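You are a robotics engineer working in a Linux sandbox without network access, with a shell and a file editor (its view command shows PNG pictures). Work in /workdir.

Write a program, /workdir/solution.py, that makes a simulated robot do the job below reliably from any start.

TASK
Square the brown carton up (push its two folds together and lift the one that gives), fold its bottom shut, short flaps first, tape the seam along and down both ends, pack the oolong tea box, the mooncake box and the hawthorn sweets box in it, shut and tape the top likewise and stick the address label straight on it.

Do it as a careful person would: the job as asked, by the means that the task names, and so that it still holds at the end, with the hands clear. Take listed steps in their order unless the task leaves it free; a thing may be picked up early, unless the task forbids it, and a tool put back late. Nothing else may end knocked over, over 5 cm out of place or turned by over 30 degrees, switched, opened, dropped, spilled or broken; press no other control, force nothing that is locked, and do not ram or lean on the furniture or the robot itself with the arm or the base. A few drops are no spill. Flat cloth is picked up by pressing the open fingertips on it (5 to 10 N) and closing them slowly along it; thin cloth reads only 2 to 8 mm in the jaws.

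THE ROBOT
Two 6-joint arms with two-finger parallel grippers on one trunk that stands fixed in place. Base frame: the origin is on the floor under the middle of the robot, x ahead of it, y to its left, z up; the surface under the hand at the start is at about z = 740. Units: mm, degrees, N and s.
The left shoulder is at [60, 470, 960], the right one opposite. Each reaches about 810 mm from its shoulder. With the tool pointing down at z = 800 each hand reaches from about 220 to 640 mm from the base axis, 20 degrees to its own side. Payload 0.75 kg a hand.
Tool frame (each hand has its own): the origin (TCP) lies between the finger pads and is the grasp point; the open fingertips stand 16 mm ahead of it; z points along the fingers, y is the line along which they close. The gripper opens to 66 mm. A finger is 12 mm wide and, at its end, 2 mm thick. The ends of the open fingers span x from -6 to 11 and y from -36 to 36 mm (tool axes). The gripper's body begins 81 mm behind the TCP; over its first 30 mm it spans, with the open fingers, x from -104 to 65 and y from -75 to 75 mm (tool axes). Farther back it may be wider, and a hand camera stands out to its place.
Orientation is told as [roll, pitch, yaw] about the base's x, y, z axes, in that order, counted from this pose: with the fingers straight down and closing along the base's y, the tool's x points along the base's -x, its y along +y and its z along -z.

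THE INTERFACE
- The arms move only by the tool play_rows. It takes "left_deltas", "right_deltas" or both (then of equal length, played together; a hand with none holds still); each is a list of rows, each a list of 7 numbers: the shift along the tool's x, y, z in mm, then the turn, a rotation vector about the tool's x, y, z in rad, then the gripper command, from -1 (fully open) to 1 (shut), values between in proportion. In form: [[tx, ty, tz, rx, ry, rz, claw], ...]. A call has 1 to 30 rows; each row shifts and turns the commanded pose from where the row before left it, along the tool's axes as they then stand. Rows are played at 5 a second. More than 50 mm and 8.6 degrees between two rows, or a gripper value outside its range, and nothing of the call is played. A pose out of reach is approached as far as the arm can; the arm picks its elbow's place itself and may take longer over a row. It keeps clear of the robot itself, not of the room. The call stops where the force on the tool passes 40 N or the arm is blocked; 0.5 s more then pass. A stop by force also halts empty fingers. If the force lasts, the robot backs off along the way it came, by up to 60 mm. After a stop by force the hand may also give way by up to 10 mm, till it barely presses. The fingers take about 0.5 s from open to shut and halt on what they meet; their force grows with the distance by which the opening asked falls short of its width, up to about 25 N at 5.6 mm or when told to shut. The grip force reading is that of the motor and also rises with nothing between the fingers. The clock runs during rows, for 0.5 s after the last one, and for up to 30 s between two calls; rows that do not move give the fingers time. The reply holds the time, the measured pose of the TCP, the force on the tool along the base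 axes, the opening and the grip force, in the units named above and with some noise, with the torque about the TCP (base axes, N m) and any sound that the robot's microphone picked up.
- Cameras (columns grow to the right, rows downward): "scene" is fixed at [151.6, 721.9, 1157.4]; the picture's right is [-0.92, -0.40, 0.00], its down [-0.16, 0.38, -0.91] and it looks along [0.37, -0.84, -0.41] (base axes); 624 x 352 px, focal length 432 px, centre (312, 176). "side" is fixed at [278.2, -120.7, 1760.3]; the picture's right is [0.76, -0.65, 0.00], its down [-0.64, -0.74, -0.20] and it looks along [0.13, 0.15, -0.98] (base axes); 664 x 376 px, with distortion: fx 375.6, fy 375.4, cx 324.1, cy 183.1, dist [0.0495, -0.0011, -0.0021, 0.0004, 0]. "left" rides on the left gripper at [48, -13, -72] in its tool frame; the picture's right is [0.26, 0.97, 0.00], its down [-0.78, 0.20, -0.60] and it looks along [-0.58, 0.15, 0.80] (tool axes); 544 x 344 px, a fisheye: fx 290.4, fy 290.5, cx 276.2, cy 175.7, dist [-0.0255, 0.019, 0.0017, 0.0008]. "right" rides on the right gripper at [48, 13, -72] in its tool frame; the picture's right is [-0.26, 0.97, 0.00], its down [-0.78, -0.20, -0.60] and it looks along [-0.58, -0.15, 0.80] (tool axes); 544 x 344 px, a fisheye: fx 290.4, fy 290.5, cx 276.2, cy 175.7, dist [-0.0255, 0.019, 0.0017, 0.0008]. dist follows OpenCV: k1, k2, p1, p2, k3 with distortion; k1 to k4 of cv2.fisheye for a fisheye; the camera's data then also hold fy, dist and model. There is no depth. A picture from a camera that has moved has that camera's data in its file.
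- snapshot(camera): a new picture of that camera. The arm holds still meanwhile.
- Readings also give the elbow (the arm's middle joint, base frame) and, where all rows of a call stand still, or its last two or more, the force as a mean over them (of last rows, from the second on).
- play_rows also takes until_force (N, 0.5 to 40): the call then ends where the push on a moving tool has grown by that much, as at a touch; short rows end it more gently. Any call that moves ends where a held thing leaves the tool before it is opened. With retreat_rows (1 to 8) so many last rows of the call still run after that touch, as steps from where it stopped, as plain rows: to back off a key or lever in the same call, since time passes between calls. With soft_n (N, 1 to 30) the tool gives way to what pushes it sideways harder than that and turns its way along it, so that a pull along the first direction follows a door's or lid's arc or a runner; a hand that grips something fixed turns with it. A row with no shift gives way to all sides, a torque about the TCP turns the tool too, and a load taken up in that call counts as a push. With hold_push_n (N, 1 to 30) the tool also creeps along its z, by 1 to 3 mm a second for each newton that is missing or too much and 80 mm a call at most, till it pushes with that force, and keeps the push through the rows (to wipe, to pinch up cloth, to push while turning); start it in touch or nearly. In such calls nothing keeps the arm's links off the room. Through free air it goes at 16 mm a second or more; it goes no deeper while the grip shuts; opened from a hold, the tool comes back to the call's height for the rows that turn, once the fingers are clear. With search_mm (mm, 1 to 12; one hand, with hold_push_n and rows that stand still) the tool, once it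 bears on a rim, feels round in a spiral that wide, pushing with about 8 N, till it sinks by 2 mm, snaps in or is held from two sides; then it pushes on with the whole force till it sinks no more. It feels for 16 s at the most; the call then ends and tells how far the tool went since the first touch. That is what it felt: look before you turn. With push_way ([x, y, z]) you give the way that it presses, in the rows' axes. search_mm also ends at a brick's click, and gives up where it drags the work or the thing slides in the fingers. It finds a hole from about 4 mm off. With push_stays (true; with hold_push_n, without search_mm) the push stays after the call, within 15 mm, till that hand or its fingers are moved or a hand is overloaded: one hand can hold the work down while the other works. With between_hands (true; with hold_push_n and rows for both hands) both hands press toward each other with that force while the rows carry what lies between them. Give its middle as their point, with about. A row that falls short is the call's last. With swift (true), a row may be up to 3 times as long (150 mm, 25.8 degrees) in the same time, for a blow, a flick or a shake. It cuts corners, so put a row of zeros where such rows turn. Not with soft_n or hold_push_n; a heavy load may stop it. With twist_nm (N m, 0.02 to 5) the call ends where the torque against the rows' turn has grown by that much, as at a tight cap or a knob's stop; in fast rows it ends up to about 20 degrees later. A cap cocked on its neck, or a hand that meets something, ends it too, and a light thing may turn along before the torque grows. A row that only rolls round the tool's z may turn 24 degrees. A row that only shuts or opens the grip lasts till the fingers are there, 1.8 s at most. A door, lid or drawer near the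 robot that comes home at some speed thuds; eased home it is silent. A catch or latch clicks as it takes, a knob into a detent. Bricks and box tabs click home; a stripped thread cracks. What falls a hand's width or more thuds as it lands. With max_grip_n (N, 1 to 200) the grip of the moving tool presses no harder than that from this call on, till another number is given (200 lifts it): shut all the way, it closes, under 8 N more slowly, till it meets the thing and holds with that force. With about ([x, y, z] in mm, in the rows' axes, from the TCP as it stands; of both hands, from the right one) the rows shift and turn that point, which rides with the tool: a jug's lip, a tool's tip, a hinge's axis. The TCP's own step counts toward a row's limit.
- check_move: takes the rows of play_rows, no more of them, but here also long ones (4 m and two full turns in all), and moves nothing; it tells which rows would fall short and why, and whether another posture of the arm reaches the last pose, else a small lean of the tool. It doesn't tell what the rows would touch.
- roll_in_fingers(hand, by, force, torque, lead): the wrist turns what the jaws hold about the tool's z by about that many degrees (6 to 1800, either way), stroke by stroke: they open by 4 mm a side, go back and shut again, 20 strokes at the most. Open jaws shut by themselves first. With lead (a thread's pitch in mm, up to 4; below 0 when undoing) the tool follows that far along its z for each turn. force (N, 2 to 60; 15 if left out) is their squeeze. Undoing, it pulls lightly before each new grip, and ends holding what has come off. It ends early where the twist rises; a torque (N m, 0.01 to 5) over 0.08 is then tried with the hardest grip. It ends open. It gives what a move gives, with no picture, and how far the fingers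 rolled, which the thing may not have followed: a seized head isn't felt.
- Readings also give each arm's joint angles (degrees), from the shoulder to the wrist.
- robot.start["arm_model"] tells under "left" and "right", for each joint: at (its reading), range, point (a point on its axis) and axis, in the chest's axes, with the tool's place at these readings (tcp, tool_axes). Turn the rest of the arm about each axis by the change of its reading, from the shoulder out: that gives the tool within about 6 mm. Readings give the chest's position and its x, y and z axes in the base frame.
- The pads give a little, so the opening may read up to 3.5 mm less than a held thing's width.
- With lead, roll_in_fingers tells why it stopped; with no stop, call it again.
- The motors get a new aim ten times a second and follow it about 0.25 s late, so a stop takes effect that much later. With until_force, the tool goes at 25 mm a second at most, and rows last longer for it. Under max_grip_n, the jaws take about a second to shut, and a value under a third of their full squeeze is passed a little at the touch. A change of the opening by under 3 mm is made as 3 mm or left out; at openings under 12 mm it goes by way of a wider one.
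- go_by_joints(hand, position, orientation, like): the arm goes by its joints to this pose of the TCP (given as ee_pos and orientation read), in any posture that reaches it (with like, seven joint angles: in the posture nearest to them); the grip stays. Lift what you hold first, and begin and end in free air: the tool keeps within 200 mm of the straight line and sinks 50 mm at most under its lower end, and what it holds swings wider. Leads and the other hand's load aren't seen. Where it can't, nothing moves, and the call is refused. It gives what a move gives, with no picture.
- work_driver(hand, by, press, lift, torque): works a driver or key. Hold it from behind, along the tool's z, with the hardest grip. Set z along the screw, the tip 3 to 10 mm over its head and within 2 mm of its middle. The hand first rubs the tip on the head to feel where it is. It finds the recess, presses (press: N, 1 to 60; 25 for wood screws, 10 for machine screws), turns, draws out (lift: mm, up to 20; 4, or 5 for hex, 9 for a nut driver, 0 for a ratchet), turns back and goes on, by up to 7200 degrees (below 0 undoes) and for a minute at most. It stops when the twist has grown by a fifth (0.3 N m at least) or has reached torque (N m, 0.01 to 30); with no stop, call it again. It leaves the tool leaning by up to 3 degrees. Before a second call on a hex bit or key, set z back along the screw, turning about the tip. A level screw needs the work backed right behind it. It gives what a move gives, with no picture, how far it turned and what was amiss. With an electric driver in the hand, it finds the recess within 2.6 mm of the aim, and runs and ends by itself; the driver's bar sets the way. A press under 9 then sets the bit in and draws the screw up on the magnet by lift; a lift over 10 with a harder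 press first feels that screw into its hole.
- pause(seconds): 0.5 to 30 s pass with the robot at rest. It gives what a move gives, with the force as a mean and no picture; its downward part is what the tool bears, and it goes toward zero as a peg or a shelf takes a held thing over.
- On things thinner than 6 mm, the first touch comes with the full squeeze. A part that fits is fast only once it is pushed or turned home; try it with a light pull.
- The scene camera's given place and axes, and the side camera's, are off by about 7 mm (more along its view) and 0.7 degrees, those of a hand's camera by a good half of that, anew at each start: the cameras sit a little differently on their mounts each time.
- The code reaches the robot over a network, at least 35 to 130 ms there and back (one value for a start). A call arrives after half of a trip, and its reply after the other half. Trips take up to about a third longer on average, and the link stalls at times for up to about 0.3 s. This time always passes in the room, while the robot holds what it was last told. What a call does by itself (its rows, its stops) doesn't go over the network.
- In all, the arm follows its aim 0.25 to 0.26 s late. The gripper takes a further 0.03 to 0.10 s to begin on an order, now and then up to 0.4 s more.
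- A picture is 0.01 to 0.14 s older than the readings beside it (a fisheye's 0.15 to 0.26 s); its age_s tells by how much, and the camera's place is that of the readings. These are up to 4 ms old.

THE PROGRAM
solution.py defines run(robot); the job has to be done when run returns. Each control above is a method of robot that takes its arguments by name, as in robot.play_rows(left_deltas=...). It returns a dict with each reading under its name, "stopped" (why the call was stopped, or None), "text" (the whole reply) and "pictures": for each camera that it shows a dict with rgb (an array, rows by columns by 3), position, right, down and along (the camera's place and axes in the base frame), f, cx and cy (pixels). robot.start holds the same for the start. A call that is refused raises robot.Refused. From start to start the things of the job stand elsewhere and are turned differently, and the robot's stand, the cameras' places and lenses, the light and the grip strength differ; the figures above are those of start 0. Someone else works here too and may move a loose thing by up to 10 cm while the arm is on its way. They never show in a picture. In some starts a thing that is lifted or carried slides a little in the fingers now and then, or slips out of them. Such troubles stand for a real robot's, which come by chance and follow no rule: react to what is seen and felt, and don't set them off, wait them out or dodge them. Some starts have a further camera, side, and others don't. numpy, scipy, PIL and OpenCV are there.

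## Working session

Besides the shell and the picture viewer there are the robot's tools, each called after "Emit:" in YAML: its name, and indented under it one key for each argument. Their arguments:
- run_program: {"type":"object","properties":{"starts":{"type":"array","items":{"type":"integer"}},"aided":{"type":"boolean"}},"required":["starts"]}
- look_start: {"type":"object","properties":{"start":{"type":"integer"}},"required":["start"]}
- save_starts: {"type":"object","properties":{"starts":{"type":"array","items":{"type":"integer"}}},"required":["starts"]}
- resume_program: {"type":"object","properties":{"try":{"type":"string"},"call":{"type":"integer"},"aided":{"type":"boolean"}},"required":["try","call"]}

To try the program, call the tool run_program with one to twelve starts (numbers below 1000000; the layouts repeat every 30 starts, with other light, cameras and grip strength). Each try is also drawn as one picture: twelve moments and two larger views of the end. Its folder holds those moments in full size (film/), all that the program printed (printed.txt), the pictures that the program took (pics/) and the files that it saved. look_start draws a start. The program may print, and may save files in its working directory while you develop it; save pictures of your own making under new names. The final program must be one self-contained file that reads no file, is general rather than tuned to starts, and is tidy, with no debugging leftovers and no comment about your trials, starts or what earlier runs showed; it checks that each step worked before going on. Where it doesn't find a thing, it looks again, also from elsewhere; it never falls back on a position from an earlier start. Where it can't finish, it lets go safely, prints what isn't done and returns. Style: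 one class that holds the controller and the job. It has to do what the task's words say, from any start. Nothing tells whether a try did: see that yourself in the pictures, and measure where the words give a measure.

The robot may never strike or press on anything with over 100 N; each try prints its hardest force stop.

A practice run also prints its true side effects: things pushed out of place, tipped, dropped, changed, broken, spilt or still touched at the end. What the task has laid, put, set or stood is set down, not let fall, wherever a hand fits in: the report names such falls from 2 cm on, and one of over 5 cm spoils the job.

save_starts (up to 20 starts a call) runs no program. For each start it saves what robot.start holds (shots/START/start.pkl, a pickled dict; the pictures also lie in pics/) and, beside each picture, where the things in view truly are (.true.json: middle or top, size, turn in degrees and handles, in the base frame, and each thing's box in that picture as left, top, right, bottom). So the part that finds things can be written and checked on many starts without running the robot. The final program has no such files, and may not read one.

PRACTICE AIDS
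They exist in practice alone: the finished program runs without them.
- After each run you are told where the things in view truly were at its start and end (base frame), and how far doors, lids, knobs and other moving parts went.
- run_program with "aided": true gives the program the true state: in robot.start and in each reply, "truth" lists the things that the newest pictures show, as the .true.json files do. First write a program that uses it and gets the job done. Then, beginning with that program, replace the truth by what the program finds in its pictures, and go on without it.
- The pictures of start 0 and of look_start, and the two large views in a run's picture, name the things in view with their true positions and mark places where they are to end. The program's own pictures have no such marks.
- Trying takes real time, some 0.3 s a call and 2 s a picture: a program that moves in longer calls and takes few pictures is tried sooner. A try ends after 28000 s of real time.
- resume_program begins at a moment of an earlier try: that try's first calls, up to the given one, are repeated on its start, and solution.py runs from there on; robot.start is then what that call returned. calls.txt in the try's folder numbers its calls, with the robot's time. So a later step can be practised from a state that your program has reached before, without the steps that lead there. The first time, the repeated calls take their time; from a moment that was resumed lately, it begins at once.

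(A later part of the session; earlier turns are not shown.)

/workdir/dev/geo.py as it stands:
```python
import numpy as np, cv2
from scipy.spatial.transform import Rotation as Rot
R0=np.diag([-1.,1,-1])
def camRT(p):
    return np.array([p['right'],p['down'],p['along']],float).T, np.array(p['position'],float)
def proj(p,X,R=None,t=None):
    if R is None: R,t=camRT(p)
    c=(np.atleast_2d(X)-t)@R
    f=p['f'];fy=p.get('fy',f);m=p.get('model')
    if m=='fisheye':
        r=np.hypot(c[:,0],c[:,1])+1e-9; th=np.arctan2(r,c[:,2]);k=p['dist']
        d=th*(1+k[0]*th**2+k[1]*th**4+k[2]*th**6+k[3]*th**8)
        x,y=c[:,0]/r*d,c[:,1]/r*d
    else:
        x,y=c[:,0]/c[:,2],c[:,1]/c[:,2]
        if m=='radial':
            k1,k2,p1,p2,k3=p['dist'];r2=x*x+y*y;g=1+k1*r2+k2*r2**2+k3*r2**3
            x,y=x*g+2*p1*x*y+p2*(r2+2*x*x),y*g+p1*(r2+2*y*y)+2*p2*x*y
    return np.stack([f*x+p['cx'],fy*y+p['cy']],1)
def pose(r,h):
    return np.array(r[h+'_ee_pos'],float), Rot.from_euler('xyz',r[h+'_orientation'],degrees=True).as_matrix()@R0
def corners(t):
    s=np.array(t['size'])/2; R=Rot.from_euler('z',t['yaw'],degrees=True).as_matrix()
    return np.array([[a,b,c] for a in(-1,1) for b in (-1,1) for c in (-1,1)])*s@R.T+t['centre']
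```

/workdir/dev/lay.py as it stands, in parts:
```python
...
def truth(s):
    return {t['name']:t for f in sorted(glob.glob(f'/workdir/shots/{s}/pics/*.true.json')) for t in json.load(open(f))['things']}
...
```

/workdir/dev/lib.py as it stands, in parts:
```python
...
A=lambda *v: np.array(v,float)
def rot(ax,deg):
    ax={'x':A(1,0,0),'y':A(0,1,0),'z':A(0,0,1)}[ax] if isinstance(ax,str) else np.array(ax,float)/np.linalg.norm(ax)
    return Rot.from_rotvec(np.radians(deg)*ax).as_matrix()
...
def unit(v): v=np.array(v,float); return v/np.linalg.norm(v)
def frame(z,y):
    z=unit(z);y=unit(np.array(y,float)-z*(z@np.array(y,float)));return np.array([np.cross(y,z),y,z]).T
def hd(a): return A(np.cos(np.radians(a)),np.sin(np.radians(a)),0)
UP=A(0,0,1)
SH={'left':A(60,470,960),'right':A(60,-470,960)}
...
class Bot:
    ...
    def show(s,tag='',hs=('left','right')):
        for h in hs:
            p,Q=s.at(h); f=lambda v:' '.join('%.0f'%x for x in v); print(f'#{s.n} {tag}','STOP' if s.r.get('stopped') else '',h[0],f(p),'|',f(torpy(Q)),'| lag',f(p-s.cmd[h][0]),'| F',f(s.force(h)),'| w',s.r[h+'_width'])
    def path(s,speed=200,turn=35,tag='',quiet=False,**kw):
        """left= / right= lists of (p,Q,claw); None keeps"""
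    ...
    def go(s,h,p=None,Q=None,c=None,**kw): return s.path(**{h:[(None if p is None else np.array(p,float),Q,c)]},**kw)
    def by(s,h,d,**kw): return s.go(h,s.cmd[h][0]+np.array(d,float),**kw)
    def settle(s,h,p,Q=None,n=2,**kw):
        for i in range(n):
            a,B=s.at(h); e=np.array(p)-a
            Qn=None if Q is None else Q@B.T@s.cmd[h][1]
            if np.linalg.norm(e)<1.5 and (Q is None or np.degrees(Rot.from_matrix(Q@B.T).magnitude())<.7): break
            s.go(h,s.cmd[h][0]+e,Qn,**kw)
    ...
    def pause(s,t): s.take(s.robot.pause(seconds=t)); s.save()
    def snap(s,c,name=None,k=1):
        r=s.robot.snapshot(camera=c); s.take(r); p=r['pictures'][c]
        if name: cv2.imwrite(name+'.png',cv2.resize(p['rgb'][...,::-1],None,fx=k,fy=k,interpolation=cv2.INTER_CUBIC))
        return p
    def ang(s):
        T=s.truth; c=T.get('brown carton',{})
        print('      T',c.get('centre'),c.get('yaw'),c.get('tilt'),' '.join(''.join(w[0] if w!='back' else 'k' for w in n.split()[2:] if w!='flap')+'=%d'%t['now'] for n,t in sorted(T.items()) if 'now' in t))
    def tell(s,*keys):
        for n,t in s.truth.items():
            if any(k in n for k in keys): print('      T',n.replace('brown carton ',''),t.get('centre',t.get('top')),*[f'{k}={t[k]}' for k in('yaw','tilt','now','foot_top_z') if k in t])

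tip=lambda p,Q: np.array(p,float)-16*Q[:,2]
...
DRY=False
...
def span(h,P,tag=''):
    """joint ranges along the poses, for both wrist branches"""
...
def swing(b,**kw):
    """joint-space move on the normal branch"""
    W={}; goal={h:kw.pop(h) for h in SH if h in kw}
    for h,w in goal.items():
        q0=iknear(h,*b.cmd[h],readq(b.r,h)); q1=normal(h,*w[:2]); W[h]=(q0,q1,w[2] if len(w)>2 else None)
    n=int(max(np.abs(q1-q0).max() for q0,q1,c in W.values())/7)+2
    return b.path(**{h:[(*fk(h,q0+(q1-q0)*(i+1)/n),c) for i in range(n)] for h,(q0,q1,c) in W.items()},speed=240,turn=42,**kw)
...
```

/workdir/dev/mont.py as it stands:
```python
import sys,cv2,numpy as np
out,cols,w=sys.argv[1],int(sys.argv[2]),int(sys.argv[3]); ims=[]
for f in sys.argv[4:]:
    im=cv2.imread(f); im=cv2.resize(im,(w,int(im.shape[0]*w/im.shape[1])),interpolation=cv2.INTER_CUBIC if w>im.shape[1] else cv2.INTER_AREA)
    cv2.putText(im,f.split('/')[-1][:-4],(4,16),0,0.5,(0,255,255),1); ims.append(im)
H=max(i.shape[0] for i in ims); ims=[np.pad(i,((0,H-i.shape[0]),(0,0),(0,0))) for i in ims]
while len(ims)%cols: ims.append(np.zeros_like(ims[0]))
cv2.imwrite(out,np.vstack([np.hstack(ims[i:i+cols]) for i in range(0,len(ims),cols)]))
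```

```bash
cd /workdir
ls runs/030_start7 runs/031_start7; cat runs/030_start7/printed.txt | tail -30; cat runs/030_start7/calls.txt | tail -12 | cut -c1-200; cat dev/t.py
```

```text
runs/030_start7:
calls.txt
film
film.png
pics
printed.txt
solution.py
t1.png
t2.png

runs/031_start7:
calls.txt
film
film.png
printed.txt
solution.py
#19   l 411 308 948 | -42 42 59 | lag -3 -2 -2 | F 4 1 -2 | w 65.9
#19   r 413 -47 945 | 41 41 -60 | lag -1 1 -5 | F 5 3 -2 | w 65.6
#21   l 412 252 845 | -42 42 60 | lag -1 2 5 | F -3 6 2 | w 65.9
#21   r 415 5 847 | 42 41 -60 | lag 1 -7 7 | F -4 -9 1 | w 65.6
#22   l 413 252 845 | -42 42 60 | lag -0 2 5 | F -3 8 2 | w 65.9
#22   r 416 5 845 | 42 40 -60 | lag 2 -7 5 | F -3 -10 2 | w 65.6
      T [416.0, 129.0, 742.0] -89.0 0 kb=0 kt=0 kw=88 fb=0 ft=0 lb=0 lt=0 lw=91 rb=0 rt=0 rw=91
#23   l 426 124 902 | 70 24 136 | lag -0 -46 13 | F -4 1 2 | w 65.9
#23   r 424 -28 896 | -69 22 -136 | lag -3 42 7 | F -7 -4 1 | w 65.6
      T [402.0, 204.0, 742.0] -87.0 0 kb=0 kt=4 kw=126 fb=0 ft=0 lb=0 lt=0 lw=53 rb=0 rt=0 rw=53
#25   l 424 125 870 | 70 23 136 | lag -3 -44 10 | F -4 1 3 | w 65.9
#25   r 424 -28 868 | -69 22 -135 | lag -3 41 8 | F -7 -5 2 | w 65.6
      T [396.0, 211.0, 742.0] -83.0 0 kb=0 kt=3 kw=145 fb=0 ft=0 lb=0 lt=0 lw=34 rb=0 rt=0 rw=34
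#26   l 424 162 857 | 71 22 136 | lag -3 -47 -7 | F 5 -2 -2 | w 65.9
#26   r 423 -68 854 | -70 21 -136 | lag -4 41 -10 | F 5 4 -3 | w 65.6
      T [394.0, 216.0, 742.0] -82.0 0 kb=0 kt=1 kw=151 fb=0 ft=0 lb=0 lt=1 lw=28 rb=0 rt=0 rw=28
16 36.2 s pause
17 41.4 s play_rows
18 45.0 s pause
19 51.5 s play_rows
20 52.7 s play_rows
21 53.9 s play_rows
22 55.7 s play_rows
23 59.6 s play_rows
24 59.7 s snapshot
25 61.1 s play_rows
26 62.3 s play_rows
27 62.3 s snapshot
from viz import *
ims=[]
for s in (3,10,6):
    p=pickle.load(open(f'../shots/{s}/start.pkl','rb'))['pictures']['side']
    ims.append(np.vstack([plane(p,A(0,0,z),A(0,-1,0),A(1,0,0),-650,650,y0,y1,.45,100,1.5) for z,y0,y1 in((740,150,950),(833,0,300))]))
cv2.imwrite('../v/m.png',np.hstack(ims))
```

```bash
cd /workdir; cat runs/030_start7/solution.py; cat runs/031_start7/solution.py; cat runs/031_start7/printed.txt
```

```text
import sys; sys.path.insert(0,'/workdir/dev')
from lib import *
def run(robot):
    b=Bot(robot); C=A(416,131,813); g=40
    def hand(h,c,a,gap):
        s=1 if h=='left' else -1; R=rot('y',a)
        u=R@rot('y',-30)@A(0,0,-1); z=A(0,-s,0)*np.cos(np.radians(g))+u*np.sin(np.radians(g))
        x=-unit(u-z*(z@u)); Q=np.array([x,np.cross(z,x),z]).T
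        return (c+R@A(0,s*(103+gap),22)-Q@A(6,0,16),Q,-1.)
    both=lambda L:{h:[hand(h,*w) for w in L] for h in SH}
    swing(b,**{h:hand(h,C+UP*110,0,60) for h in SH})
    b.path(**both([(C,0,25)]),quiet=True)
    b.path(**both([(C,0,0)]),speed=50)
    T=A(400,50,861)
    b.path(**both([(C,0,0)]*6),hold_push_n=6,between_hands=True); b.ang()
    b.path(**both([(C+UP*40,0,0),(C+UP*90,30,0),(T+UP*50,60,0),(T+UP*25,90,0)]),hold_push_n=6,between_hands=True,speed=100); b.ang()
    b.snap('scene','t1',1.5)
    b.path(**both([(T-UP*4,90,0)]),speed=40); b.ang()
    b.path(**both([(T,90,40)]),speed=80); b.ang()
    b.snap('scene','t2',1.5)
import sys; sys.path.insert(0,'/workdir/dev')
from lib import *
def run(robot):
    b=Bot(robot); C=A(416,131,813); g=40
    def hand(h,c,a,gap):
        s=1 if h=='left' else -1; R=rot('y',a)
        u=R@rot('y',-30)@A(0,0,-1); z=A(0,-s,0)*np.cos(np.radians(g))+u*np.sin(np.radians(g))
        x=-unit(u-z*(z@u)); Q=np.array([x,np.cross(z,x),z]).T
        return (c+R@A(0,s*(103+gap),22)-Q@A(6,0,16),Q,-1.)
    both=lambda L:{h:[hand(h,*w) for w in L] for h in SH}
    T=A(400,50,861)
    for w in [(C+UP*30,0,-2),(C+UP*60,10,-2),(C+UP*90,30,-2),(T+UP*50,60,-2),(T+UP*25,90,-2)]:
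        b.path(**both([w]),speed=100); b.ang()
        if b.truth['brown carton']['centre'][2]<745: return
    b.snap('scene','t1',1.5)
    b.path(**both([(T-UP*4,90,-2)]),speed=40); b.ang()
    b.path(**both([(T,90,40)]),speed=80); b.ang()
    b.snap('scene','t2',1.5)
#22   l 410 251 864 | -40 42 61 | lag -4 3 -6 | F -1 5 -3 | w 65.9
#22   r 413 4 851 | 38 40 -62 | lag -0 -10 -19 | F 0 -6 -2 | w 65.6
      T [415.0, 132.0, 742.0] -88.0 0 kb=0 kt=0 kw=90 fb=0 ft=0 lb=0 lt=0 lw=89 rb=0 rt=0 rw=89
```

View /workdir/runs/031_start7/film.png

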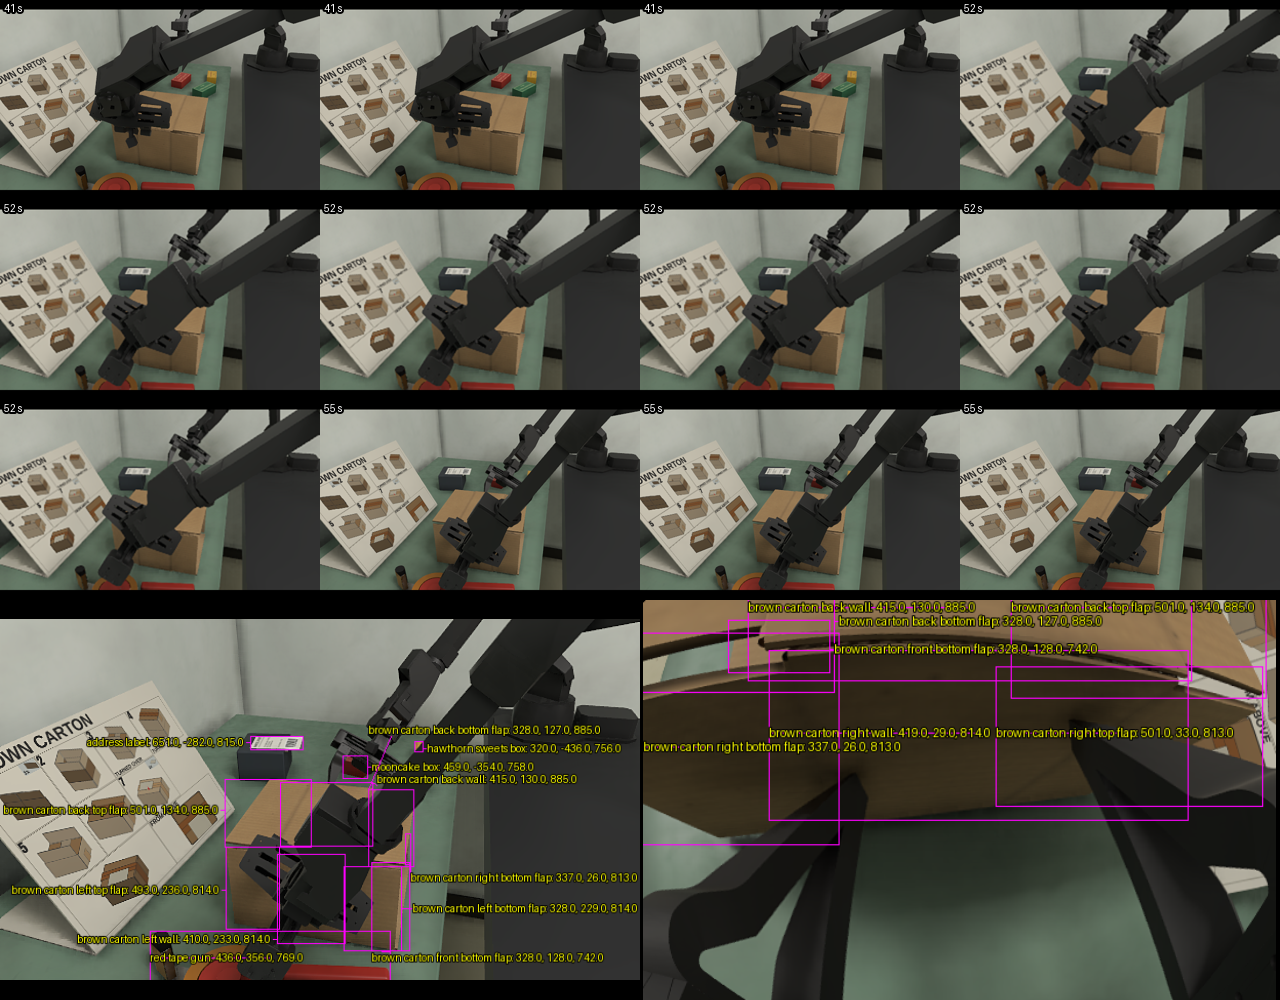

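```bash
cd /workdir; cat > solution.py <<'E'
import sys; sys.path.insert(0,'/workdir/dev')
from lib import *
def run(robot):
    b=Bot(robot); C=A(416,131,813); g=40
    def hand(h,c,a,gap):
        s=1 if h=='left' else -1; R=rot('y',a)
        u=R@rot('y',-30)@A(0,0,-1); z=A(0,-s,0)*np.cos(np.radians(g))+u*np.sin(np.radians(g))
        x=-unit(u-z*(z@u)); Q=np.array([x,np.cross(z,x),z]).T
        return (c+R@A(0,s*(103+gap),22)-Q@A(6,0,16),Q,-1.)
    both=lambda L:{h:[hand(h,*w) for w in L] for h in SH}
    T=A(400,50,861); o=-12
    for w in [(C,0,o),(C+UP*40,0,o),(C+UP*90,30,o),(T+UP*50,60,o),(T+UP*25,90,o)]:
        b.path(**both([w]),speed=100); b.ang()
        if w[1]>0 and b.truth['brown carton']['centre'][2]<745 and not DRY: return
    b.snap('scene','t1',1.5)
    b.path(**both([(T-UP*4,90,o)]),speed=40); b.ang()
    b.path(**both([(T,90,40)]),speed=80); b.ang()
    b.snap('scene','t2',1.5)
E
```

```text
(no output)
```

Emit:
resume_program:
  try: "030_start7"
  call: 21
  aided: true

```text
start 7: the program ran to its end; ended at 57 s after 3 calls; force stops 0; side effects: none; picture: runs/033_start7/film.png
truly, at the start (base frame, mm): brown carton middle [420.0, 109.0, 742.0], turned -88.0 degrees; oolong tea box middle [336.0, -268.0, 760.0], turned 60.0 degrees; brown carton inside top [375.0, 107.0, 813.0], turned -88.0 degrees; mooncake box middle [459.0, -354.0, 758.0], turned 76.0 degrees; hawthorn sweets box middle [320.0, -436.0, 756.0], turned -87.0 degrees; address label middle [651.0, -282.0, 815.0], turned -79.0 degrees; brown carton left bottom flap middle [336.0, 135.0, 748.0], turned to 0.0 degrees (shut 90.0, open 0.0); brown carton front bottom flap middle [334.0, 105.0, 742.0], turned to 0.0 degrees (shut 90.0, open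 0.0); brown carton left wall middle [419.0, 139.0, 748.0], turned to 2.0 degrees (shut 90.0, open 0.0); brown carton back bottom flap middle [339.0, -35.0, 751.0], turned to 0.0 degrees (shut 90.0, open 0.0); brown carton back wall middle [426.0, -31.0, 751.0], turned to 178.0 degrees (shut 90.0, open 0.0); brown carton right bottom flap middle [345.0, -65.0, 744.0], turned to -0.0 degrees (shut 90.0, open 0.0); brown carton left top flap middle [501.0, 142.0, 748.0], turned to 0.0 degrees (shut 90.0, open 0.0); brown carton front top flap middle [506.0, 112.0, 742.0], turned to 0.0 degrees (shut 90.0, open 0.0); brown carton right wall middle [427.0, -62.0, 744.0], turned to 2.0 degrees (shut 90.0, open 0.0); brown carton back top flap middle [512.0, -28.0, 751.0], turned to 0.0 degrees (shut 90.0, open 0.0)
truly, at the end (base frame, mm): oolong tea box middle [336.0, -268.0, 760.0], turned 60.0 degrees; brown carton inside top [360.0, 186.0, 813.0], turned -87.0 degrees; mooncake box middle [459.0, -354.0, 758.0], turned 76.0 degrees; hawthorn sweets box middle [320.0, -436.0, 756.0], turned -87.0 degrees; address label middle [651.0, -282.0, 815.0], turned -79.0 degrees; brown carton back wall middle [407.0, 149.0, 879.0], turned to 106.9 degrees (shut 90.0, open 0.0); brown carton back top flap middle [493.0, 153.0, 879.0], turned to 0.0 degrees (shut 90.0, open 0.0); brown carton right wall middle [411.0, 67.0, 810.0], turned to 73.1 degrees (shut 90.0, open 0.0); brown carton left wall middle [400.0, 270.0, 811.0], turned to 73.1 degrees (shut 90.0, open 0.0); brown carton left top flap middle [483.0, 275.0, 811.0], turned to -0.0 degrees (shut 90.0, open 0.0); brown carton right top flap middle [494.0, 72.0, 810.0], turned to -0.0 degrees (shut 90.0, open 0.0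); brown carton back bottom flap middle [321.0, 144.0, 879.0], turned to 0.0 degrees (shut 90.0, open 0.0); brown carton right bottom flap middle [329.0, 63.0, 810.0], turned to -0.0 degrees (shut 90.0, open 0.0); brown carton left bottom flap middle [318.0, 266.0, 811.0], turned to -0.0 degrees (shut 90.0, open 0.0); brown carton front top flap middle [491.0, 194.0, 742.0], turned to 0.0 degrees (shut 90.0, open 0.0); red tape gun middle [436.0, 356.0, 769.0], turned 12.0 degrees
truly, parts that move: brown carton left bottom flap turns from 90 (shut) to 0 (open) degrees: 0 at the start, 0 to 0 on the way, -0 at the end; brown carton front bottom flap turns from 90 (shut) to 0 (open) degrees: 0 at the start, 0 to 0 on the way, 0 at the end; brown carton left wall turns from 90 (shut) to 0 (open) degrees: 2 at the start, 2 to 135 on the way, 73.1 at the end; brown carton back bottom flap turns from 90 (shut) to 0 (open) degrees: 0 at the start, 0 to 0 on the way, 0 at the end; brown carton back wall turns from 90 (shut) to 0 (open) degrees: 178 at the start, 45 to 178 on the way, 106.9 at the end; brown carton right bottom flap turns from 90 (shut) to 0 (open) degrees: -0 at the start, -0 to -0 on the way, -0 at the end; brown carton left top flap turns from 90 (shut) to 0 (open) degrees: 0 at the start, 0 to 0 on the way, -0 at the end; brown carton front top flap turns from 90 (shut) to 0 (open) degrees: 0 at the start, 0 to 0 on the way, 0 at the end
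#22   l 416 252 842 | -42 41 61 | lag 3 14 2 | F -3 19 2 | w 65.9
#22   r 424 5 839 | 41 39 -61 | lag 11 -19 -1 | F -3 -22 3 | w 65.6
      T [414.0, 130.0, 743.0] -89.0 1 kb=0 kt=0 kw=88 fb=0 ft=0 lb=0 lt=0 lw=91 rb=0 rt=0 rw=91
#23   l 408 238 874 | -40 43 61 | lag -5 -0 -6 | F -2 1 -2 | w 65.9
#23   r 410 15 862 | 39 40 -62 | lag -3 -9 -18 | F 1 -2 -3 | w 65.6
      T [417.0, 148.0, 774.0] -82.0 19 kb=0 kt=0 kw=120 fb=0 ft=0 lb=0 lt=0 lw=59 rb=0 rt=0 rw=59
#24   l 423 237 932 | -0 50 90 | lag -4 -1 4 | F -4 1 1 | w 65.9
#24   r 424 22 934 | 1 50 -90 | lag -3 -2 6 | F -5 -5 0 | w 65.6
      T [405.0, 189.0, 742.0] -87.0 0 kb=0 kt=0 kw=106 fb=0 ft=0 lb=0 lt=0 lw=73 rb=0 rt=0 rw=73
```

```bash
cd /workdir
cat > /tmp/a.py <<'E'
import sys; sys.path.insert(0,'/workdir/dev')
from lib import *
for h,s in(('left',1),('right',-1)):
  for yaw in (0,20,35):
    for sg in (1,-1):
        P=[]
        for a,p in((10,A(280,127,890)),(10,A(340,127,890)),(45,A(370,110,1000)),(100,A(470,90,960))):
            P.append((p,rot('y',a)@frame(hd(-s*yaw),sg*UP)))
        span(h,P,f'{yaw} {sg}')
E
python3 /tmp/a.py
```

```text
0 1 left out of reach [470.  90. 960.]
0 -1 left out of reach [470.  90. 960.]
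20 1 l margin   29   83..35     25..41    136..50   -113..22     73..86     76..-54  | min|q6| 30
20 1 l margin  -61   83..35     25..41    136..50     67..202   -73..-86  -104..-234 | min|q6| 30
20 -1 l margin  -61   83..35     25..41    136..50   -113..22     73..86   -104..-234 | min|q6| 30
20 -1 l margin  -27   83..35     25..41    136..50     67..202   -73..-86    76..-54  | min|q6| 30
35 1 l margin  -79   76..31     23..34    145..66     42..217   -73..-71   -92..-245 | min|q6| 8
35 1 l margin   24   76..31     23..34    145..66   -138..37     73..71     88..-65  | min|q6| 8
35 -1 l margin  -42   76..31     23..34    145..66     42..217   -73..-71    88..-65  | min|q6| 8
35 -1 l margin  -79   76..31     23..34    145..66   -138..37     73..71    -92..-245 | min|q6| 8
0 1 right out of reach [358.  116.8 956. ]
0 -1 right out of reach [358.  116.8 956. ]
20 1 right out of reach [410. 102. 984.]
20 -1 right out of reach [410. 102. 984.]
35 1 right out of reach [450.  94. 968.]
35 -1 right out of reach [450.  94. 968.]
```

```bash
cd /workdir; cat > solution.py <<'E'
import sys; sys.path.insert(0,'/workdir/dev')
from lib import *
def run(robot):
    b=Bot(robot); L='left'
    Q=lambda a:rot('y',a)@frame(hd(-20),UP)
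    p=A(343,127,888)
    swing(b,left=(A(330,330,1010),Q(30),-1.))
    b.path(left=[(A(265,160,940),Q(10)),(A(270,150,888),Q(10))],quiet=True)
    b.go(L,p,speed=80); b.settle(L,p,speed=80); b.ang()
    b.go(L,c=1.,max_grip_n=200); b.pause(.5); b.show('grip',[L]); b.ang()
    for a,w in((25,A(350,125,960)),(60,A(400,110,1010)),(100,A(460,90,980))):
        b.go(L,w,Q(a),speed=100); b.ang(); b.tell('back wall')
    b.snap('scene','t1',1.5)
    b.go(L,A(460,90,932),speed=40); b.ang()
    b.go(L,None,Q(92),speed=40); b.ang()
    b.go(L,c=0.); b.pause(.5); b.by(L,-80*b.cmd[L][1][:,2],speed=80); b.ang()
    b.snap('scene','t2',1.5)
E
python3 dev/dry.py 7 18
```

```text
   DRY low clearance left -6
   DRY low clearance left -6
      T back wall [416.0, 135.0, 885.0] now=87.9
      T back wall [416.0, 135.0, 885.0] now=87.9
      T back wall [416.0, 135.0, 885.0] now=87.9
dry ok
```

```bash
cd /workdir; sed -i 's/b.path(left=\[(A(265,160,940),Q(10)),(A(270,150,888),Q(10))\],quiet=True)/b.path(left=[(A(265,160,950),Q(25)),(A(270,150,898),Q(22)),(A(310,135,892),Q(17))],quiet=True)/; s/b.go(L,p,speed=80); b.settle/b.go(L,p,Q(10),speed=80); b.settle/' solution.py; python3 dev/dry.py 7 18
```

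```text
   DRY low clearance left 11
      T back wall [416.0, 135.0, 885.0] now=87.9
      T back wall [416.0, 135.0, 885.0] now=87.9
      T back wall [416.0, 135.0, 885.0] now=87.9
dry ok
```

Emit:
resume_program:
  try: "029_start7"
  call: 18
  aided: true

```text
start 7: the program ran to its end; ended at 67 s after 16 calls; force stops 0; side effects: parcel back bottom is still touched; picture: runs/034_start7/film.png
truly, at the start (base frame, mm): brown carton middle [420.0, 109.0, 742.0], turned -88.0 degrees; oolong tea box middle [336.0, -268.0, 760.0], turned 60.0 degrees; brown carton inside top [375.0, 107.0, 813.0], turned -88.0 degrees; mooncake box middle [459.0, -354.0, 758.0], turned 76.0 degrees; hawthorn sweets box middle [320.0, -436.0, 756.0], turned -87.0 degrees; address label middle [651.0, -282.0, 815.0], turned -79.0 degrees; brown carton left bottom flap middle [336.0, 135.0, 748.0], turned to 0.0 degrees (shut 90.0, open 0.0); brown carton front bottom flap middle [334.0, 105.0, 742.0], turned to 0.0 degrees (shut 90.0, open 0.0); brown carton left wall middle [419.0, 139.0, 748.0], turned to 2.0 degrees (shut 90.0, open 0.0); brown carton back bottom flap middle [339.0, -35.0, 751.0], turned to 0.0 degrees (shut 90.0, open 0.0); brown carton back wall middle [426.0, -31.0, 751.0], turned to 178.0 degrees (shut 90.0, open 0.0); brown carton right bottom flap middle [345.0, -65.0, 744.0], turned to -0.0 degrees (shut 90.0, open 0.0); brown carton left top flap middle [501.0, 142.0, 748.0], turned to 0.0 degrees (shut 90.0, open 0.0); brown carton front top flap middle [506.0, 112.0, 742.0], turned to 0.0 degrees (shut 90.0, open 0.0); brown carton right wall middle [427.0, -62.0, 744.0], turned to 2.0 degrees (shut 90.0, open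 0.0); brown carton back top flap middle [512.0, -28.0, 751.0], turned to 0.0 degrees (shut 90.0, open 0.0)
truly, at the end (base frame, mm): brown carton middle [300.0, 91.0, 861.0], turned -89.0 degrees; oolong tea box middle [336.0, -268.0, 760.0], turned 60.0 degrees; brown carton inside top [372.0, 92.0, 906.0], turned -89.0 degrees; mooncake box middle [459.0, -354.0, 758.0], turned 76.0 degrees; hawthorn sweets box middle [320.0, -436.0, 756.0], turned -87.0 degrees; address label middle [651.0, -282.0, 815.0], turned -79.0 degrees; brown carton back bottom flap middle [445.0, 90.0, 948.0], turned to -0.7 degrees (shut 90.0, open 0.0); brown carton right bottom flap middle [373.0, -11.0, 944.0], turned to 0.0 degrees (shut 90.0, open 0.0); brown carton right wall middle [374.0, -11.0, 861.0], turned to 88.5 degrees (shut 90.0, open 0.0); brown carton left bottom flap middle [371.0, 192.0, 944.0], turned to -0.0 degrees (shut 90.0, open 0.0); brown carton back wall middle [444.0, 90.0, 861.0], turned to 91.5 degrees (shut 90.0, open 0.0); brown carton front bottom flap middle [300.0, 91.0, 948.0], turned to 0.0 degrees (shut 90.0, open 0.0); brown carton left wall middle [371.0, 192.0, 861.0], turned to 88.5 degrees (shut 90.0, open 0.0); brown carton right top flap middle [373.0, -11.0, 779.0], turned to 0.0 degrees (shut 90.0, open 0.0); brown carton back top flap middle [443.0, 90.0, 775.0], turned to 1.5 degrees (shut 90.0, open 0.0); brown carton left top flap middle [371.0, 192.0, 779.0], turned to -0.0 degrees (shut 90.0, open 0.0)
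truly, parts that move: brown carton left bottom flap turns from 90 (shut) to 0 (open) degrees: 0 at the start, 0 to 0 on the way, -0 at the end; brown carton front bottom flap turns from 90 (shut) to 0 (open) degrees: 0 at the start, 0 to 0 on the way, 0 at the end; brown carton left wall turns from 90 (shut) to 0 (open) degrees: 2 at the start, 2 to 135 on the way, 88.5 at the end; brown carton back bottom flap turns from 90 (shut) to 0 (open) degrees: 0 at the start, -7 to 2.8 on the way, -0.7 at the end; brown carton back wall turns from 90 (shut) to 0 (open) degrees: 178 at the start, 45 to 178 on the way, 91.5 at the end; brown carton right bottom flap turns from 90 (shut) to 0 (open) degrees: -0 at the start, -0 to -0 on the way, 0 at the end; brown carton left top flap turns from 90 (shut) to 0 (open) degrees: 0 at the start, 0 to 0 on the way, -0 at the end; brown carton front top flap turns from 90 (shut) to 0 (open) degrees: 0 at the start, 0 to 0 on the way, 0 at the end
#19   l 328 330 1013 | 62 -10 -107 | lag -2 -0 3 | F 2 -2 1 | w 65.9
#21   l 340 126 895 | 80 -3 -110 | lag -3 -1 7 | F -1 2 3 | w 65.9
#22   l 344 127 889 | 80 -3 -110 | lag -2 -1 8 | F -2 2 4 | w 65.9
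      T [417.0, 129.0, 742.0] -90.0 0 kb=1 kt=0 kw=88 fb=0 ft=0 lb=0 lt=0 lw=91 rb=0 rt=0 rw=91
#23   l 345 126 888 | 81 -3 -110 | lag -1 -2 7 | F -1 3 3 | w 2.6
#24 grip  l 345 126 888 | 81 -3 -110 | lag -1 -2 7 | F -0 3 3 | w 2.6
      T [418.0, 129.0, 742.0] -92.0 1 kb=-7 kt=0 kw=89 fb=0 ft=0 lb=0 lt=0 lw=90 rb=0 rt=0 rw=90
#25   l 345 127 952 | 66 -7 -108 | lag -5 2 -7 | F -1 -0 -3 | w 2.6
      T [353.0, 132.0, 792.0] -91.0 25 kb=0 kt=0 kw=89 fb=0 ft=0 lb=0 lt=0 lw=90 rb=0 rt=0 rw=90
      T back wall [413.0, 132.0, 923.0] now=89.7
#26   l 396 112 1014 | 32 -17 -101 | lag -4 2 4 | F -3 3 -2 | w 2.6
      T [310.0, 113.0, 878.0] -91.0 59 kb=-1 kt=0 kw=90 fb=0 ft=0 lb=0 lt=0 lw=89 rb=0 rt=0 rw=89
      T back wall [433.0, 113.0, 953.0] now=90.6
#27   l 458 91 985 | -10 -20 -87 | lag -2 1 5 | F -6 5 -3 | w 2.6
      T [304.0, 94.0, 936.0] -90.0 98 kb=-1 kt=0 kw=91 fb=0 ft=0 lb=0 lt=0 lw=88 rb=0 rt=0 rw=88
      T back wall [446.0, 90.0, 916.0] now=91.3
#29   l 460 90 942 | -10 -20 -87 | lag -0 -1 10 | F 1 0 1 | w 2.6
      T [307.0, 91.0, 892.0] -89.0 98 kb=-1 kt=0 kw=91 fb=0 ft=0 lb=0 lt=0 lw=88 rb=0 rt=0 rw=88
#30   l 458 87 930 | -3 -20 -88 | lag -2 -3 -2 | F 6 -5 4 | w 2.6
      T [308.0, 89.0, 879.0] -89.0 97 kb=2 kt=1 kw=91 fb=0 ft=0 lb=0 lt=0 lw=88 rb=0 rt=0 rw=88
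#31   l 458 88 929 | -3 -20 -89 | lag -2 -3 -3 | F 4 -4 2 | w 33.3
#33   l 460 114 988 | -4 -19 -89 | lag -3 -3 -19 | F -1 1 -2 | w 33.6
      T [300.0, 91.0, 861.0] -89.0 90 kb=0 kt=1 kw=91 fb=0 ft=0 lb=0 lt=0 lw=88 rb=0 rt=0 rw=88
```

```bash
cd /workdir
cat > solution.py <<'E'
import sys; sys.path.insert(0,'/workdir/dev')
from lib import *
def run(robot):
    b=Bot(robot); L='left'
    b.by(L,UP*50,quiet=True)
    C=A(372,90.5,908); S={'left':1,'right':-1}
    def hand(h,th,r=45,off=5,tilt=25):
        s=S[h]; t=np.radians(th); Q=rot('y',-10)@rot('x',-s*tilt)@R0
        p=C+A(10,s*(100-r*np.sin(t)+off*np.cos(t)),r*np.cos(t)+off*np.sin(t))
        return (tip(p,Q),Q,1.)
    both=lambda W:{h:[hand(h,*w) for w in W] for h in SH}
    swing(b,**{h:hand(h,0,130,40) for h in SH})
    b.path(**both([(0,45,25)]),speed=100)
    for th in (10,30,50,70,90,110,125,140,150):
        b.path(**both([(th-10,),(th,)]),speed=60,quiet=th not in(30,90,140,150)); b.ang()
    b.snap('scene','t1',1.5)
    b.pause(4); b.show(); b.ang()
    b.path(**both([(120,),(90,),(60,)]),speed=60); b.ang()
    b.path(**both([(0,100,10)]),speed=100,quiet=True); b.pause(5); b.ang()
    b.snap('scene','t2',1.5)
E
python3 dev/dry.py 7 33
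```

```text
dry ok
```

Emit:
resume_program:
  try: "034_start7"
  call: 33
  aided: true

```text
start 7: the program ran to its end; ended at 96 s after 18 calls; force stops 0; side effects: none; picture: runs/035_start7/film.png
truly, at the start (base frame, mm): brown carton middle [420.0, 109.0, 742.0], turned -88.0 degrees; oolong tea box middle [336.0, -268.0, 760.0], turned 60.0 degrees; brown carton inside top [375.0, 107.0, 813.0], turned -88.0 degrees; mooncake box middle [459.0, -354.0, 758.0], turned 76.0 degrees; hawthorn sweets box middle [320.0, -436.0, 756.0], turned -87.0 degrees; address label middle [651.0, -282.0, 815.0], turned -79.0 degrees; brown carton left bottom flap middle [336.0, 135.0, 748.0], turned to 0.0 degrees (shut 90.0, open 0.0); brown carton front bottom flap middle [334.0, 105.0, 742.0], turned to 0.0 degrees (shut 90.0, open 0.0); brown carton left wall middle [419.0, 139.0, 748.0], turned to 2.0 degrees (shut 90.0, open 0.0); brown carton back bottom flap middle [339.0, -35.0, 751.0], turned to 0.0 degrees (shut 90.0, open 0.0); brown carton back wall middle [426.0, -31.0, 751.0], turned to 178.0 degrees (shut 90.0, open 0.0); brown carton right bottom flap middle [345.0, -65.0, 744.0], turned to -0.0 degrees (shut 90.0, open 0.0); brown carton left top flap middle [501.0, 142.0, 748.0], turned to 0.0 degrees (shut 90.0, open 0.0); brown carton front top flap middle [506.0, 112.0, 742.0], turned to 0.0 degrees (shut 90.0, open 0.0); brown carton right wall middle [427.0, -62.0, 744.0], turned to 2.0 degrees (shut 90.0, open 0.0); brown carton back top flap middle [512.0, -28.0, 751.0], turned to 0.0 degrees (shut 90.0, open 0.0)
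truly, at the end (base frame, mm): brown carton middle [299.0, 89.0, 861.0], turned -91.0 degrees; oolong tea box middle [336.0, -268.0, 760.0], turned 60.0 degrees; brown carton inside top [371.0, 88.0, 906.0], turned -91.0 degrees; mooncake box middle [459.0, -354.0, 758.0], turned 76.0 degrees; hawthorn sweets box middle [320.0, -436.0, 756.0], turned -87.0 degrees; address label middle [651.0, -282.0, 815.0], turned -79.0 degrees; brown carton right bottom flap middle [371.0, 19.0, 917.0], turned to 76.1 degrees (shut 90.0, open 0.0); brown carton left bottom flap middle [371.0, 154.0, 918.0], turned to 74.0 degrees (shut 90.0, open 0.0); brown carton back bottom flap middle [443.0, 83.0, 948.0], turned to -0.7 degrees (shut 90.0, open 0.0); brown carton right wall middle [370.0, -16.0, 861.0], turned to 88.2 degrees (shut 90.0, open 0.0); brown carton front bottom flap middle [298.0, 89.0, 948.0], turned to -1.5 degrees (shut 90.0, open 0.0); brown carton left wall middle [372.0, 188.0, 861.0], turned to 88.2 degrees (shut 90.0, open 0.0); brown carton back wall middle [443.0, 83.0, 861.0], turned to 91.8 degrees (shut 90.0, open 0.0); brown carton right top flap middle [370.0, -16.0, 779.0], turned to 0.0 degrees (shut 90.0, open 0.0); brown carton left top flap middle [372.0, 188.0, 779.0], turned to -0.0 degrees (shut 90.0, open 0.0); brown carton back top flap middle [443.0, 83.0, 775.0], turned to 0.3 degrees (shut 90.0, open 0.0)
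truly, parts that move: brown carton left bottom flap turns from 90 (shut) to 0 (open) degrees: 0 at the start, 0 to 128.1 on the way, 74 at the end; brown carton front bottom flap turns from 90 (shut) to 0 (open) degrees: 0 at the start, -4.9 to 0 on the way, -1.5 at the end; brown carton left wall turns from 90 (shut) to 0 (open) degrees: 2 at the start, 2 to 92.1 on the way, 88.2 at the end; brown carton back bottom flap turns from 90 (shut) to 0 (open) degrees: 0 at the start, -7 to 2.8 on the way, -0.7 at the end; brown carton back wall turns from 90 (shut) to 0 (open) degrees: 178 at the start, 87.9 to 178 on the way, 91.8 at the end; brown carton right bottom flap turns from 90 (shut) to 0 (open) degrees: -0 at the start, -0 to 130.5 on the way, 76.1 at the end; brown carton left top flap turns from 90 (shut) to 0 (open) degrees: 0 at the start, 0 to 0 on the way, -0 at the end; brown carton front top flap turns from 90 (shut) to 0 (open) degrees: 0 at the start, 0 to 0 on the way, 0 at the end
#35   l 379 236 1048 | -25 -9 -1 | lag -0 -1 -4 | F 4 -2 2 | w 0.0
#35   r 377 -55 1038 | 23 -9 0 | lag -2 1 -14 | F 0 -0 -4 | w 0.0
#36   l 380 224 978 | -26 -10 0 | lag 0 2 11 | F 1 -0 2 | w 0.0
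#36   r 378 -42 980 | 25 -11 -0 | lag -1 -0 13 | F 1 1 2 | w 0.0
      T [301.0, 91.0, 862.0] -89.0 90 kb=0 kt=1 kw=91 fb=0 ft=0 lb=4 lt=0 lw=88 rb=4 rt=0 rw=88
#38   l 378 186 970 | -25 -10 0 | lag -1 7 6 | F -4 7 1 | w 0.0
#38   r 382 -5 973 | 24 -11 -0 | lag 2 -7 9 | F -4 -10 0 | w 0.0
      T [304.0, 91.0, 861.0] -89.0 90 kb=0 kt=3 kw=92 fb=0 ft=0 lb=18 lt=0 lw=87 rb=18 rt=0 rw=87
      T [305.0, 91.0, 861.0] -89.0 90 kb=0 kt=3 kw=92 fb=0 ft=0 lb=37 lt=0 lw=87 rb=34 rt=0 rw=87
      T [305.0, 91.0, 861.0] -89.0 90 kb=0 kt=2 kw=91 fb=0 ft=0 lb=54 lt=0 lw=88 rb=50 rt=0 rw=88
#41   l 380 154 941 | -26 -11 1 | lag 1 1 14 | F 1 1 5 | w 0.0
#41   r 382 26 944 | 25 -11 -0 | lag 2 -3 16 | F -1 -3 4 | w 0.0
      T [306.0, 90.0, 861.0] -90.0 90 kb=0 kt=2 kw=90 fb=0 ft=0 lb=69 lt=0 lw=89 rb=71 rt=0 rw=89
      T [305.0, 90.0, 861.0] -90.0 90 kb=0 kt=1 kw=90 fb=0 ft=0 lb=86 lt=0 lw=89 rb=86 rt=0 rw=89
      T [304.0, 90.0, 861.0] -90.0 90 kb=0 kt=0 kw=90 fb=-1 ft=0 lb=98 lt=0 lw=89 rb=97 rt=0 rw=89
#44   l 377 158 905 | -26 -11 0 | lag -2 -6 14 | F -1 -4 5 | w 0.0
#44   r 378 21 908 | 26 -11 -1 | lag -1 4 17 | F 4 6 5 | w 0.0
      T [303.0, 90.0, 861.0] -90.0 90 kb=0 kt=0 kw=91 fb=-4 ft=0 lb=115 lt=0 lw=88 rb=118 rt=0 rw=88
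#45   l 377 164 900 | -26 -11 0 | lag -2 -7 15 | F 0 -4 5 | w 0.0
#45   r 378 17 900 | 26 -11 -0 | lag -2 6 15 | F 4 9 11 | w 0.0
      T [302.0, 90.0, 861.0] -90.0 90 kb=0 kt=0 kw=90 fb=-4 ft=0 lb=125 lt=0 lw=89 rb=130 rt=0 rw=89
#47   l 377 165 899 | -26 -11 0 | lag -3 -6 13 | F 0 -4 4 | w 0.0
#47   r 378 16 900 | 26 -11 -0 | lag -2 6 15 | F 4 9 9 | w 0.0
      T [302.0, 90.0, 861.0] -90.0 90 kb=0 kt=0 kw=91 fb=-4 ft=0 lb=128 lt=0 lw=89 rb=130 rt=0 rw=89
#48   l 374 161 941 | -24 -9 -0 | lag -5 1 -8 | F 0 0 -2 | w 0.0
#48   r 376 20 932 | 23 -9 0 | lag -4 -0 -17 | F -0 0 -3 | w 0.0
      T [299.0, 89.0, 861.0] -91.0 90 kb=0 kt=0 kw=91 fb=-1 ft=0 lb=74 lt=0 lw=88 rb=86 rt=0 rw=88
      T [299.0, 89.0, 861.0] -91.0 90 kb=0 kt=0 kw=91 fb=-1 ft=0 lb=74 lt=0 lw=88 rb=76 rt=0 rw=88
```

```bash
cd /workdir
ls -t v | head -40; ls runs/0{04,05,06,07,08,09,10,11,12,13}_start*/*.png | grep -v film | tr '\n' ' '; cat runs/011_start7/solution.py; tail -5 runs/035_start7/calls.txt
```

```text
m.png
b1.png
b0.png
c-40.png
c-20.png
c0.png
b2.png
all_side1.png
all_side0.png
all_scene1.png
all_scene0.png
s0_side.png
s0_left.png
s0_right.png
s0_scene.png
runs/004_start0/feed1.png runs/004_start0/feed2.png runs/004_start0/gun1.png runs/004_start0/gun2.png runs/004_start0/gun3.png runs/004_start0/gun4.png runs/004_start0/gun5.png runs/004_start0/leaf1.png runs/004_start0/leaf2.png runs/005_start13/l0.png runs/005_start13/l1.png runs/005_start13/r0.png runs/005_start13/r1.png runs/005_start13/s1.png runs/006_start13/l1.png runs/006_start13/l2.png runs/006_start13/r1.png runs/006_start13/r2.png runs/006_start13/s1.png runs/007_start7/l2.png runs/007_start7/r2.png runs/007_start7/s1.png runs/008_start7/s1.png runs/009_start7/s100.png runs/009_start7/s115.png runs/009_start7/s130.png runs/010_start7/g0.png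 runs/010_start7/g1.png runs/010_start7/g2.png runs/010_start7/g3.png runs/010_start7/h0.png runs/010_start7/h1.png runs/010_start7/h2.png runs/010_start7/h3.png runs/011_start7/a0.png runs/011_start7/a1.png runs/011_start7/a2.png runs/011_start7/a3.png runs/011_start7/a4.png runs/011_start7/a5.png runs/011_start7/a6.png runs/011_start7/a7.png runs/012_start7/b0.png runs/012_start7/b1.png runs/012_start7/b2.png runs/012_start7/b3.png runs/012_start7/c-20.png runs/012_start7/c-40.png runs/012_start7/c0.png runs/013_start7/b0.png runs/013_start7/b1.png runs/013_start7/b2.png import sys; sys.path.insert(0,'/workdir/dev')
from lib import *
def run(robot):
    b=Bot(robot)
    g=A(436,356,769); G=rot('z',12); al=40
    Qg=frame(A(np.cos(np.radians(al)),0,-np.sin(np.radians(al))),A(0,1,0)); pg=A(-52,-19,-3)
    b.mem['grip']=(pg,Qg)
    p=g+G@pg; Q=G@Qg; print(ik('left',p,Q))
    b.go('left',p+A(0,0,90),Q,-.6); b.go('left',p+A(0,0,30),speed=100); b.settle('left',p,Q,speed=60); b.snap('left','a0')
    b.go('left',c=1);b.go('left',c=1); b.pause(1); b.show('',['left']);b.snap('left','a1');b.tell('gun')
    b.by('left',[0,0,100],speed=80); b.snap('left','a2'); b.snap('scene','a3'); b.tell('gun')
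    b.pause(3); b.show('',['left']); b.snap('left','a4'); b.tell('gun')
    G=gunR(A(0,1,0),30); p=A(420,0,830)+G@(pg-ROLLER); Q=G@Qg; print(p,torpy(Q),ik('left',p,Q))
    b.go('left',p+A(0,100,0),Q); b.snap('left','a5'); b.snap('scene','a6'); b.snap('right','a7'); b.tell('gun')
47 87.5 s pause
48 89.2 s play_rows
49 90.8 s play_rows
50 96.3 s pause
51 96.4 s snapshot
```

```bash
cd /workdir; python3 dev/mont.py v/m.png 2 800 runs/004_start0/leaf1.png runs/004_start0/leaf2.png runs/004_start0/gun1.png runs/004_start0/gun3.png runs/004_start0/gun4.png runs/012_start7/c0.png
```

```text
(no output)
```

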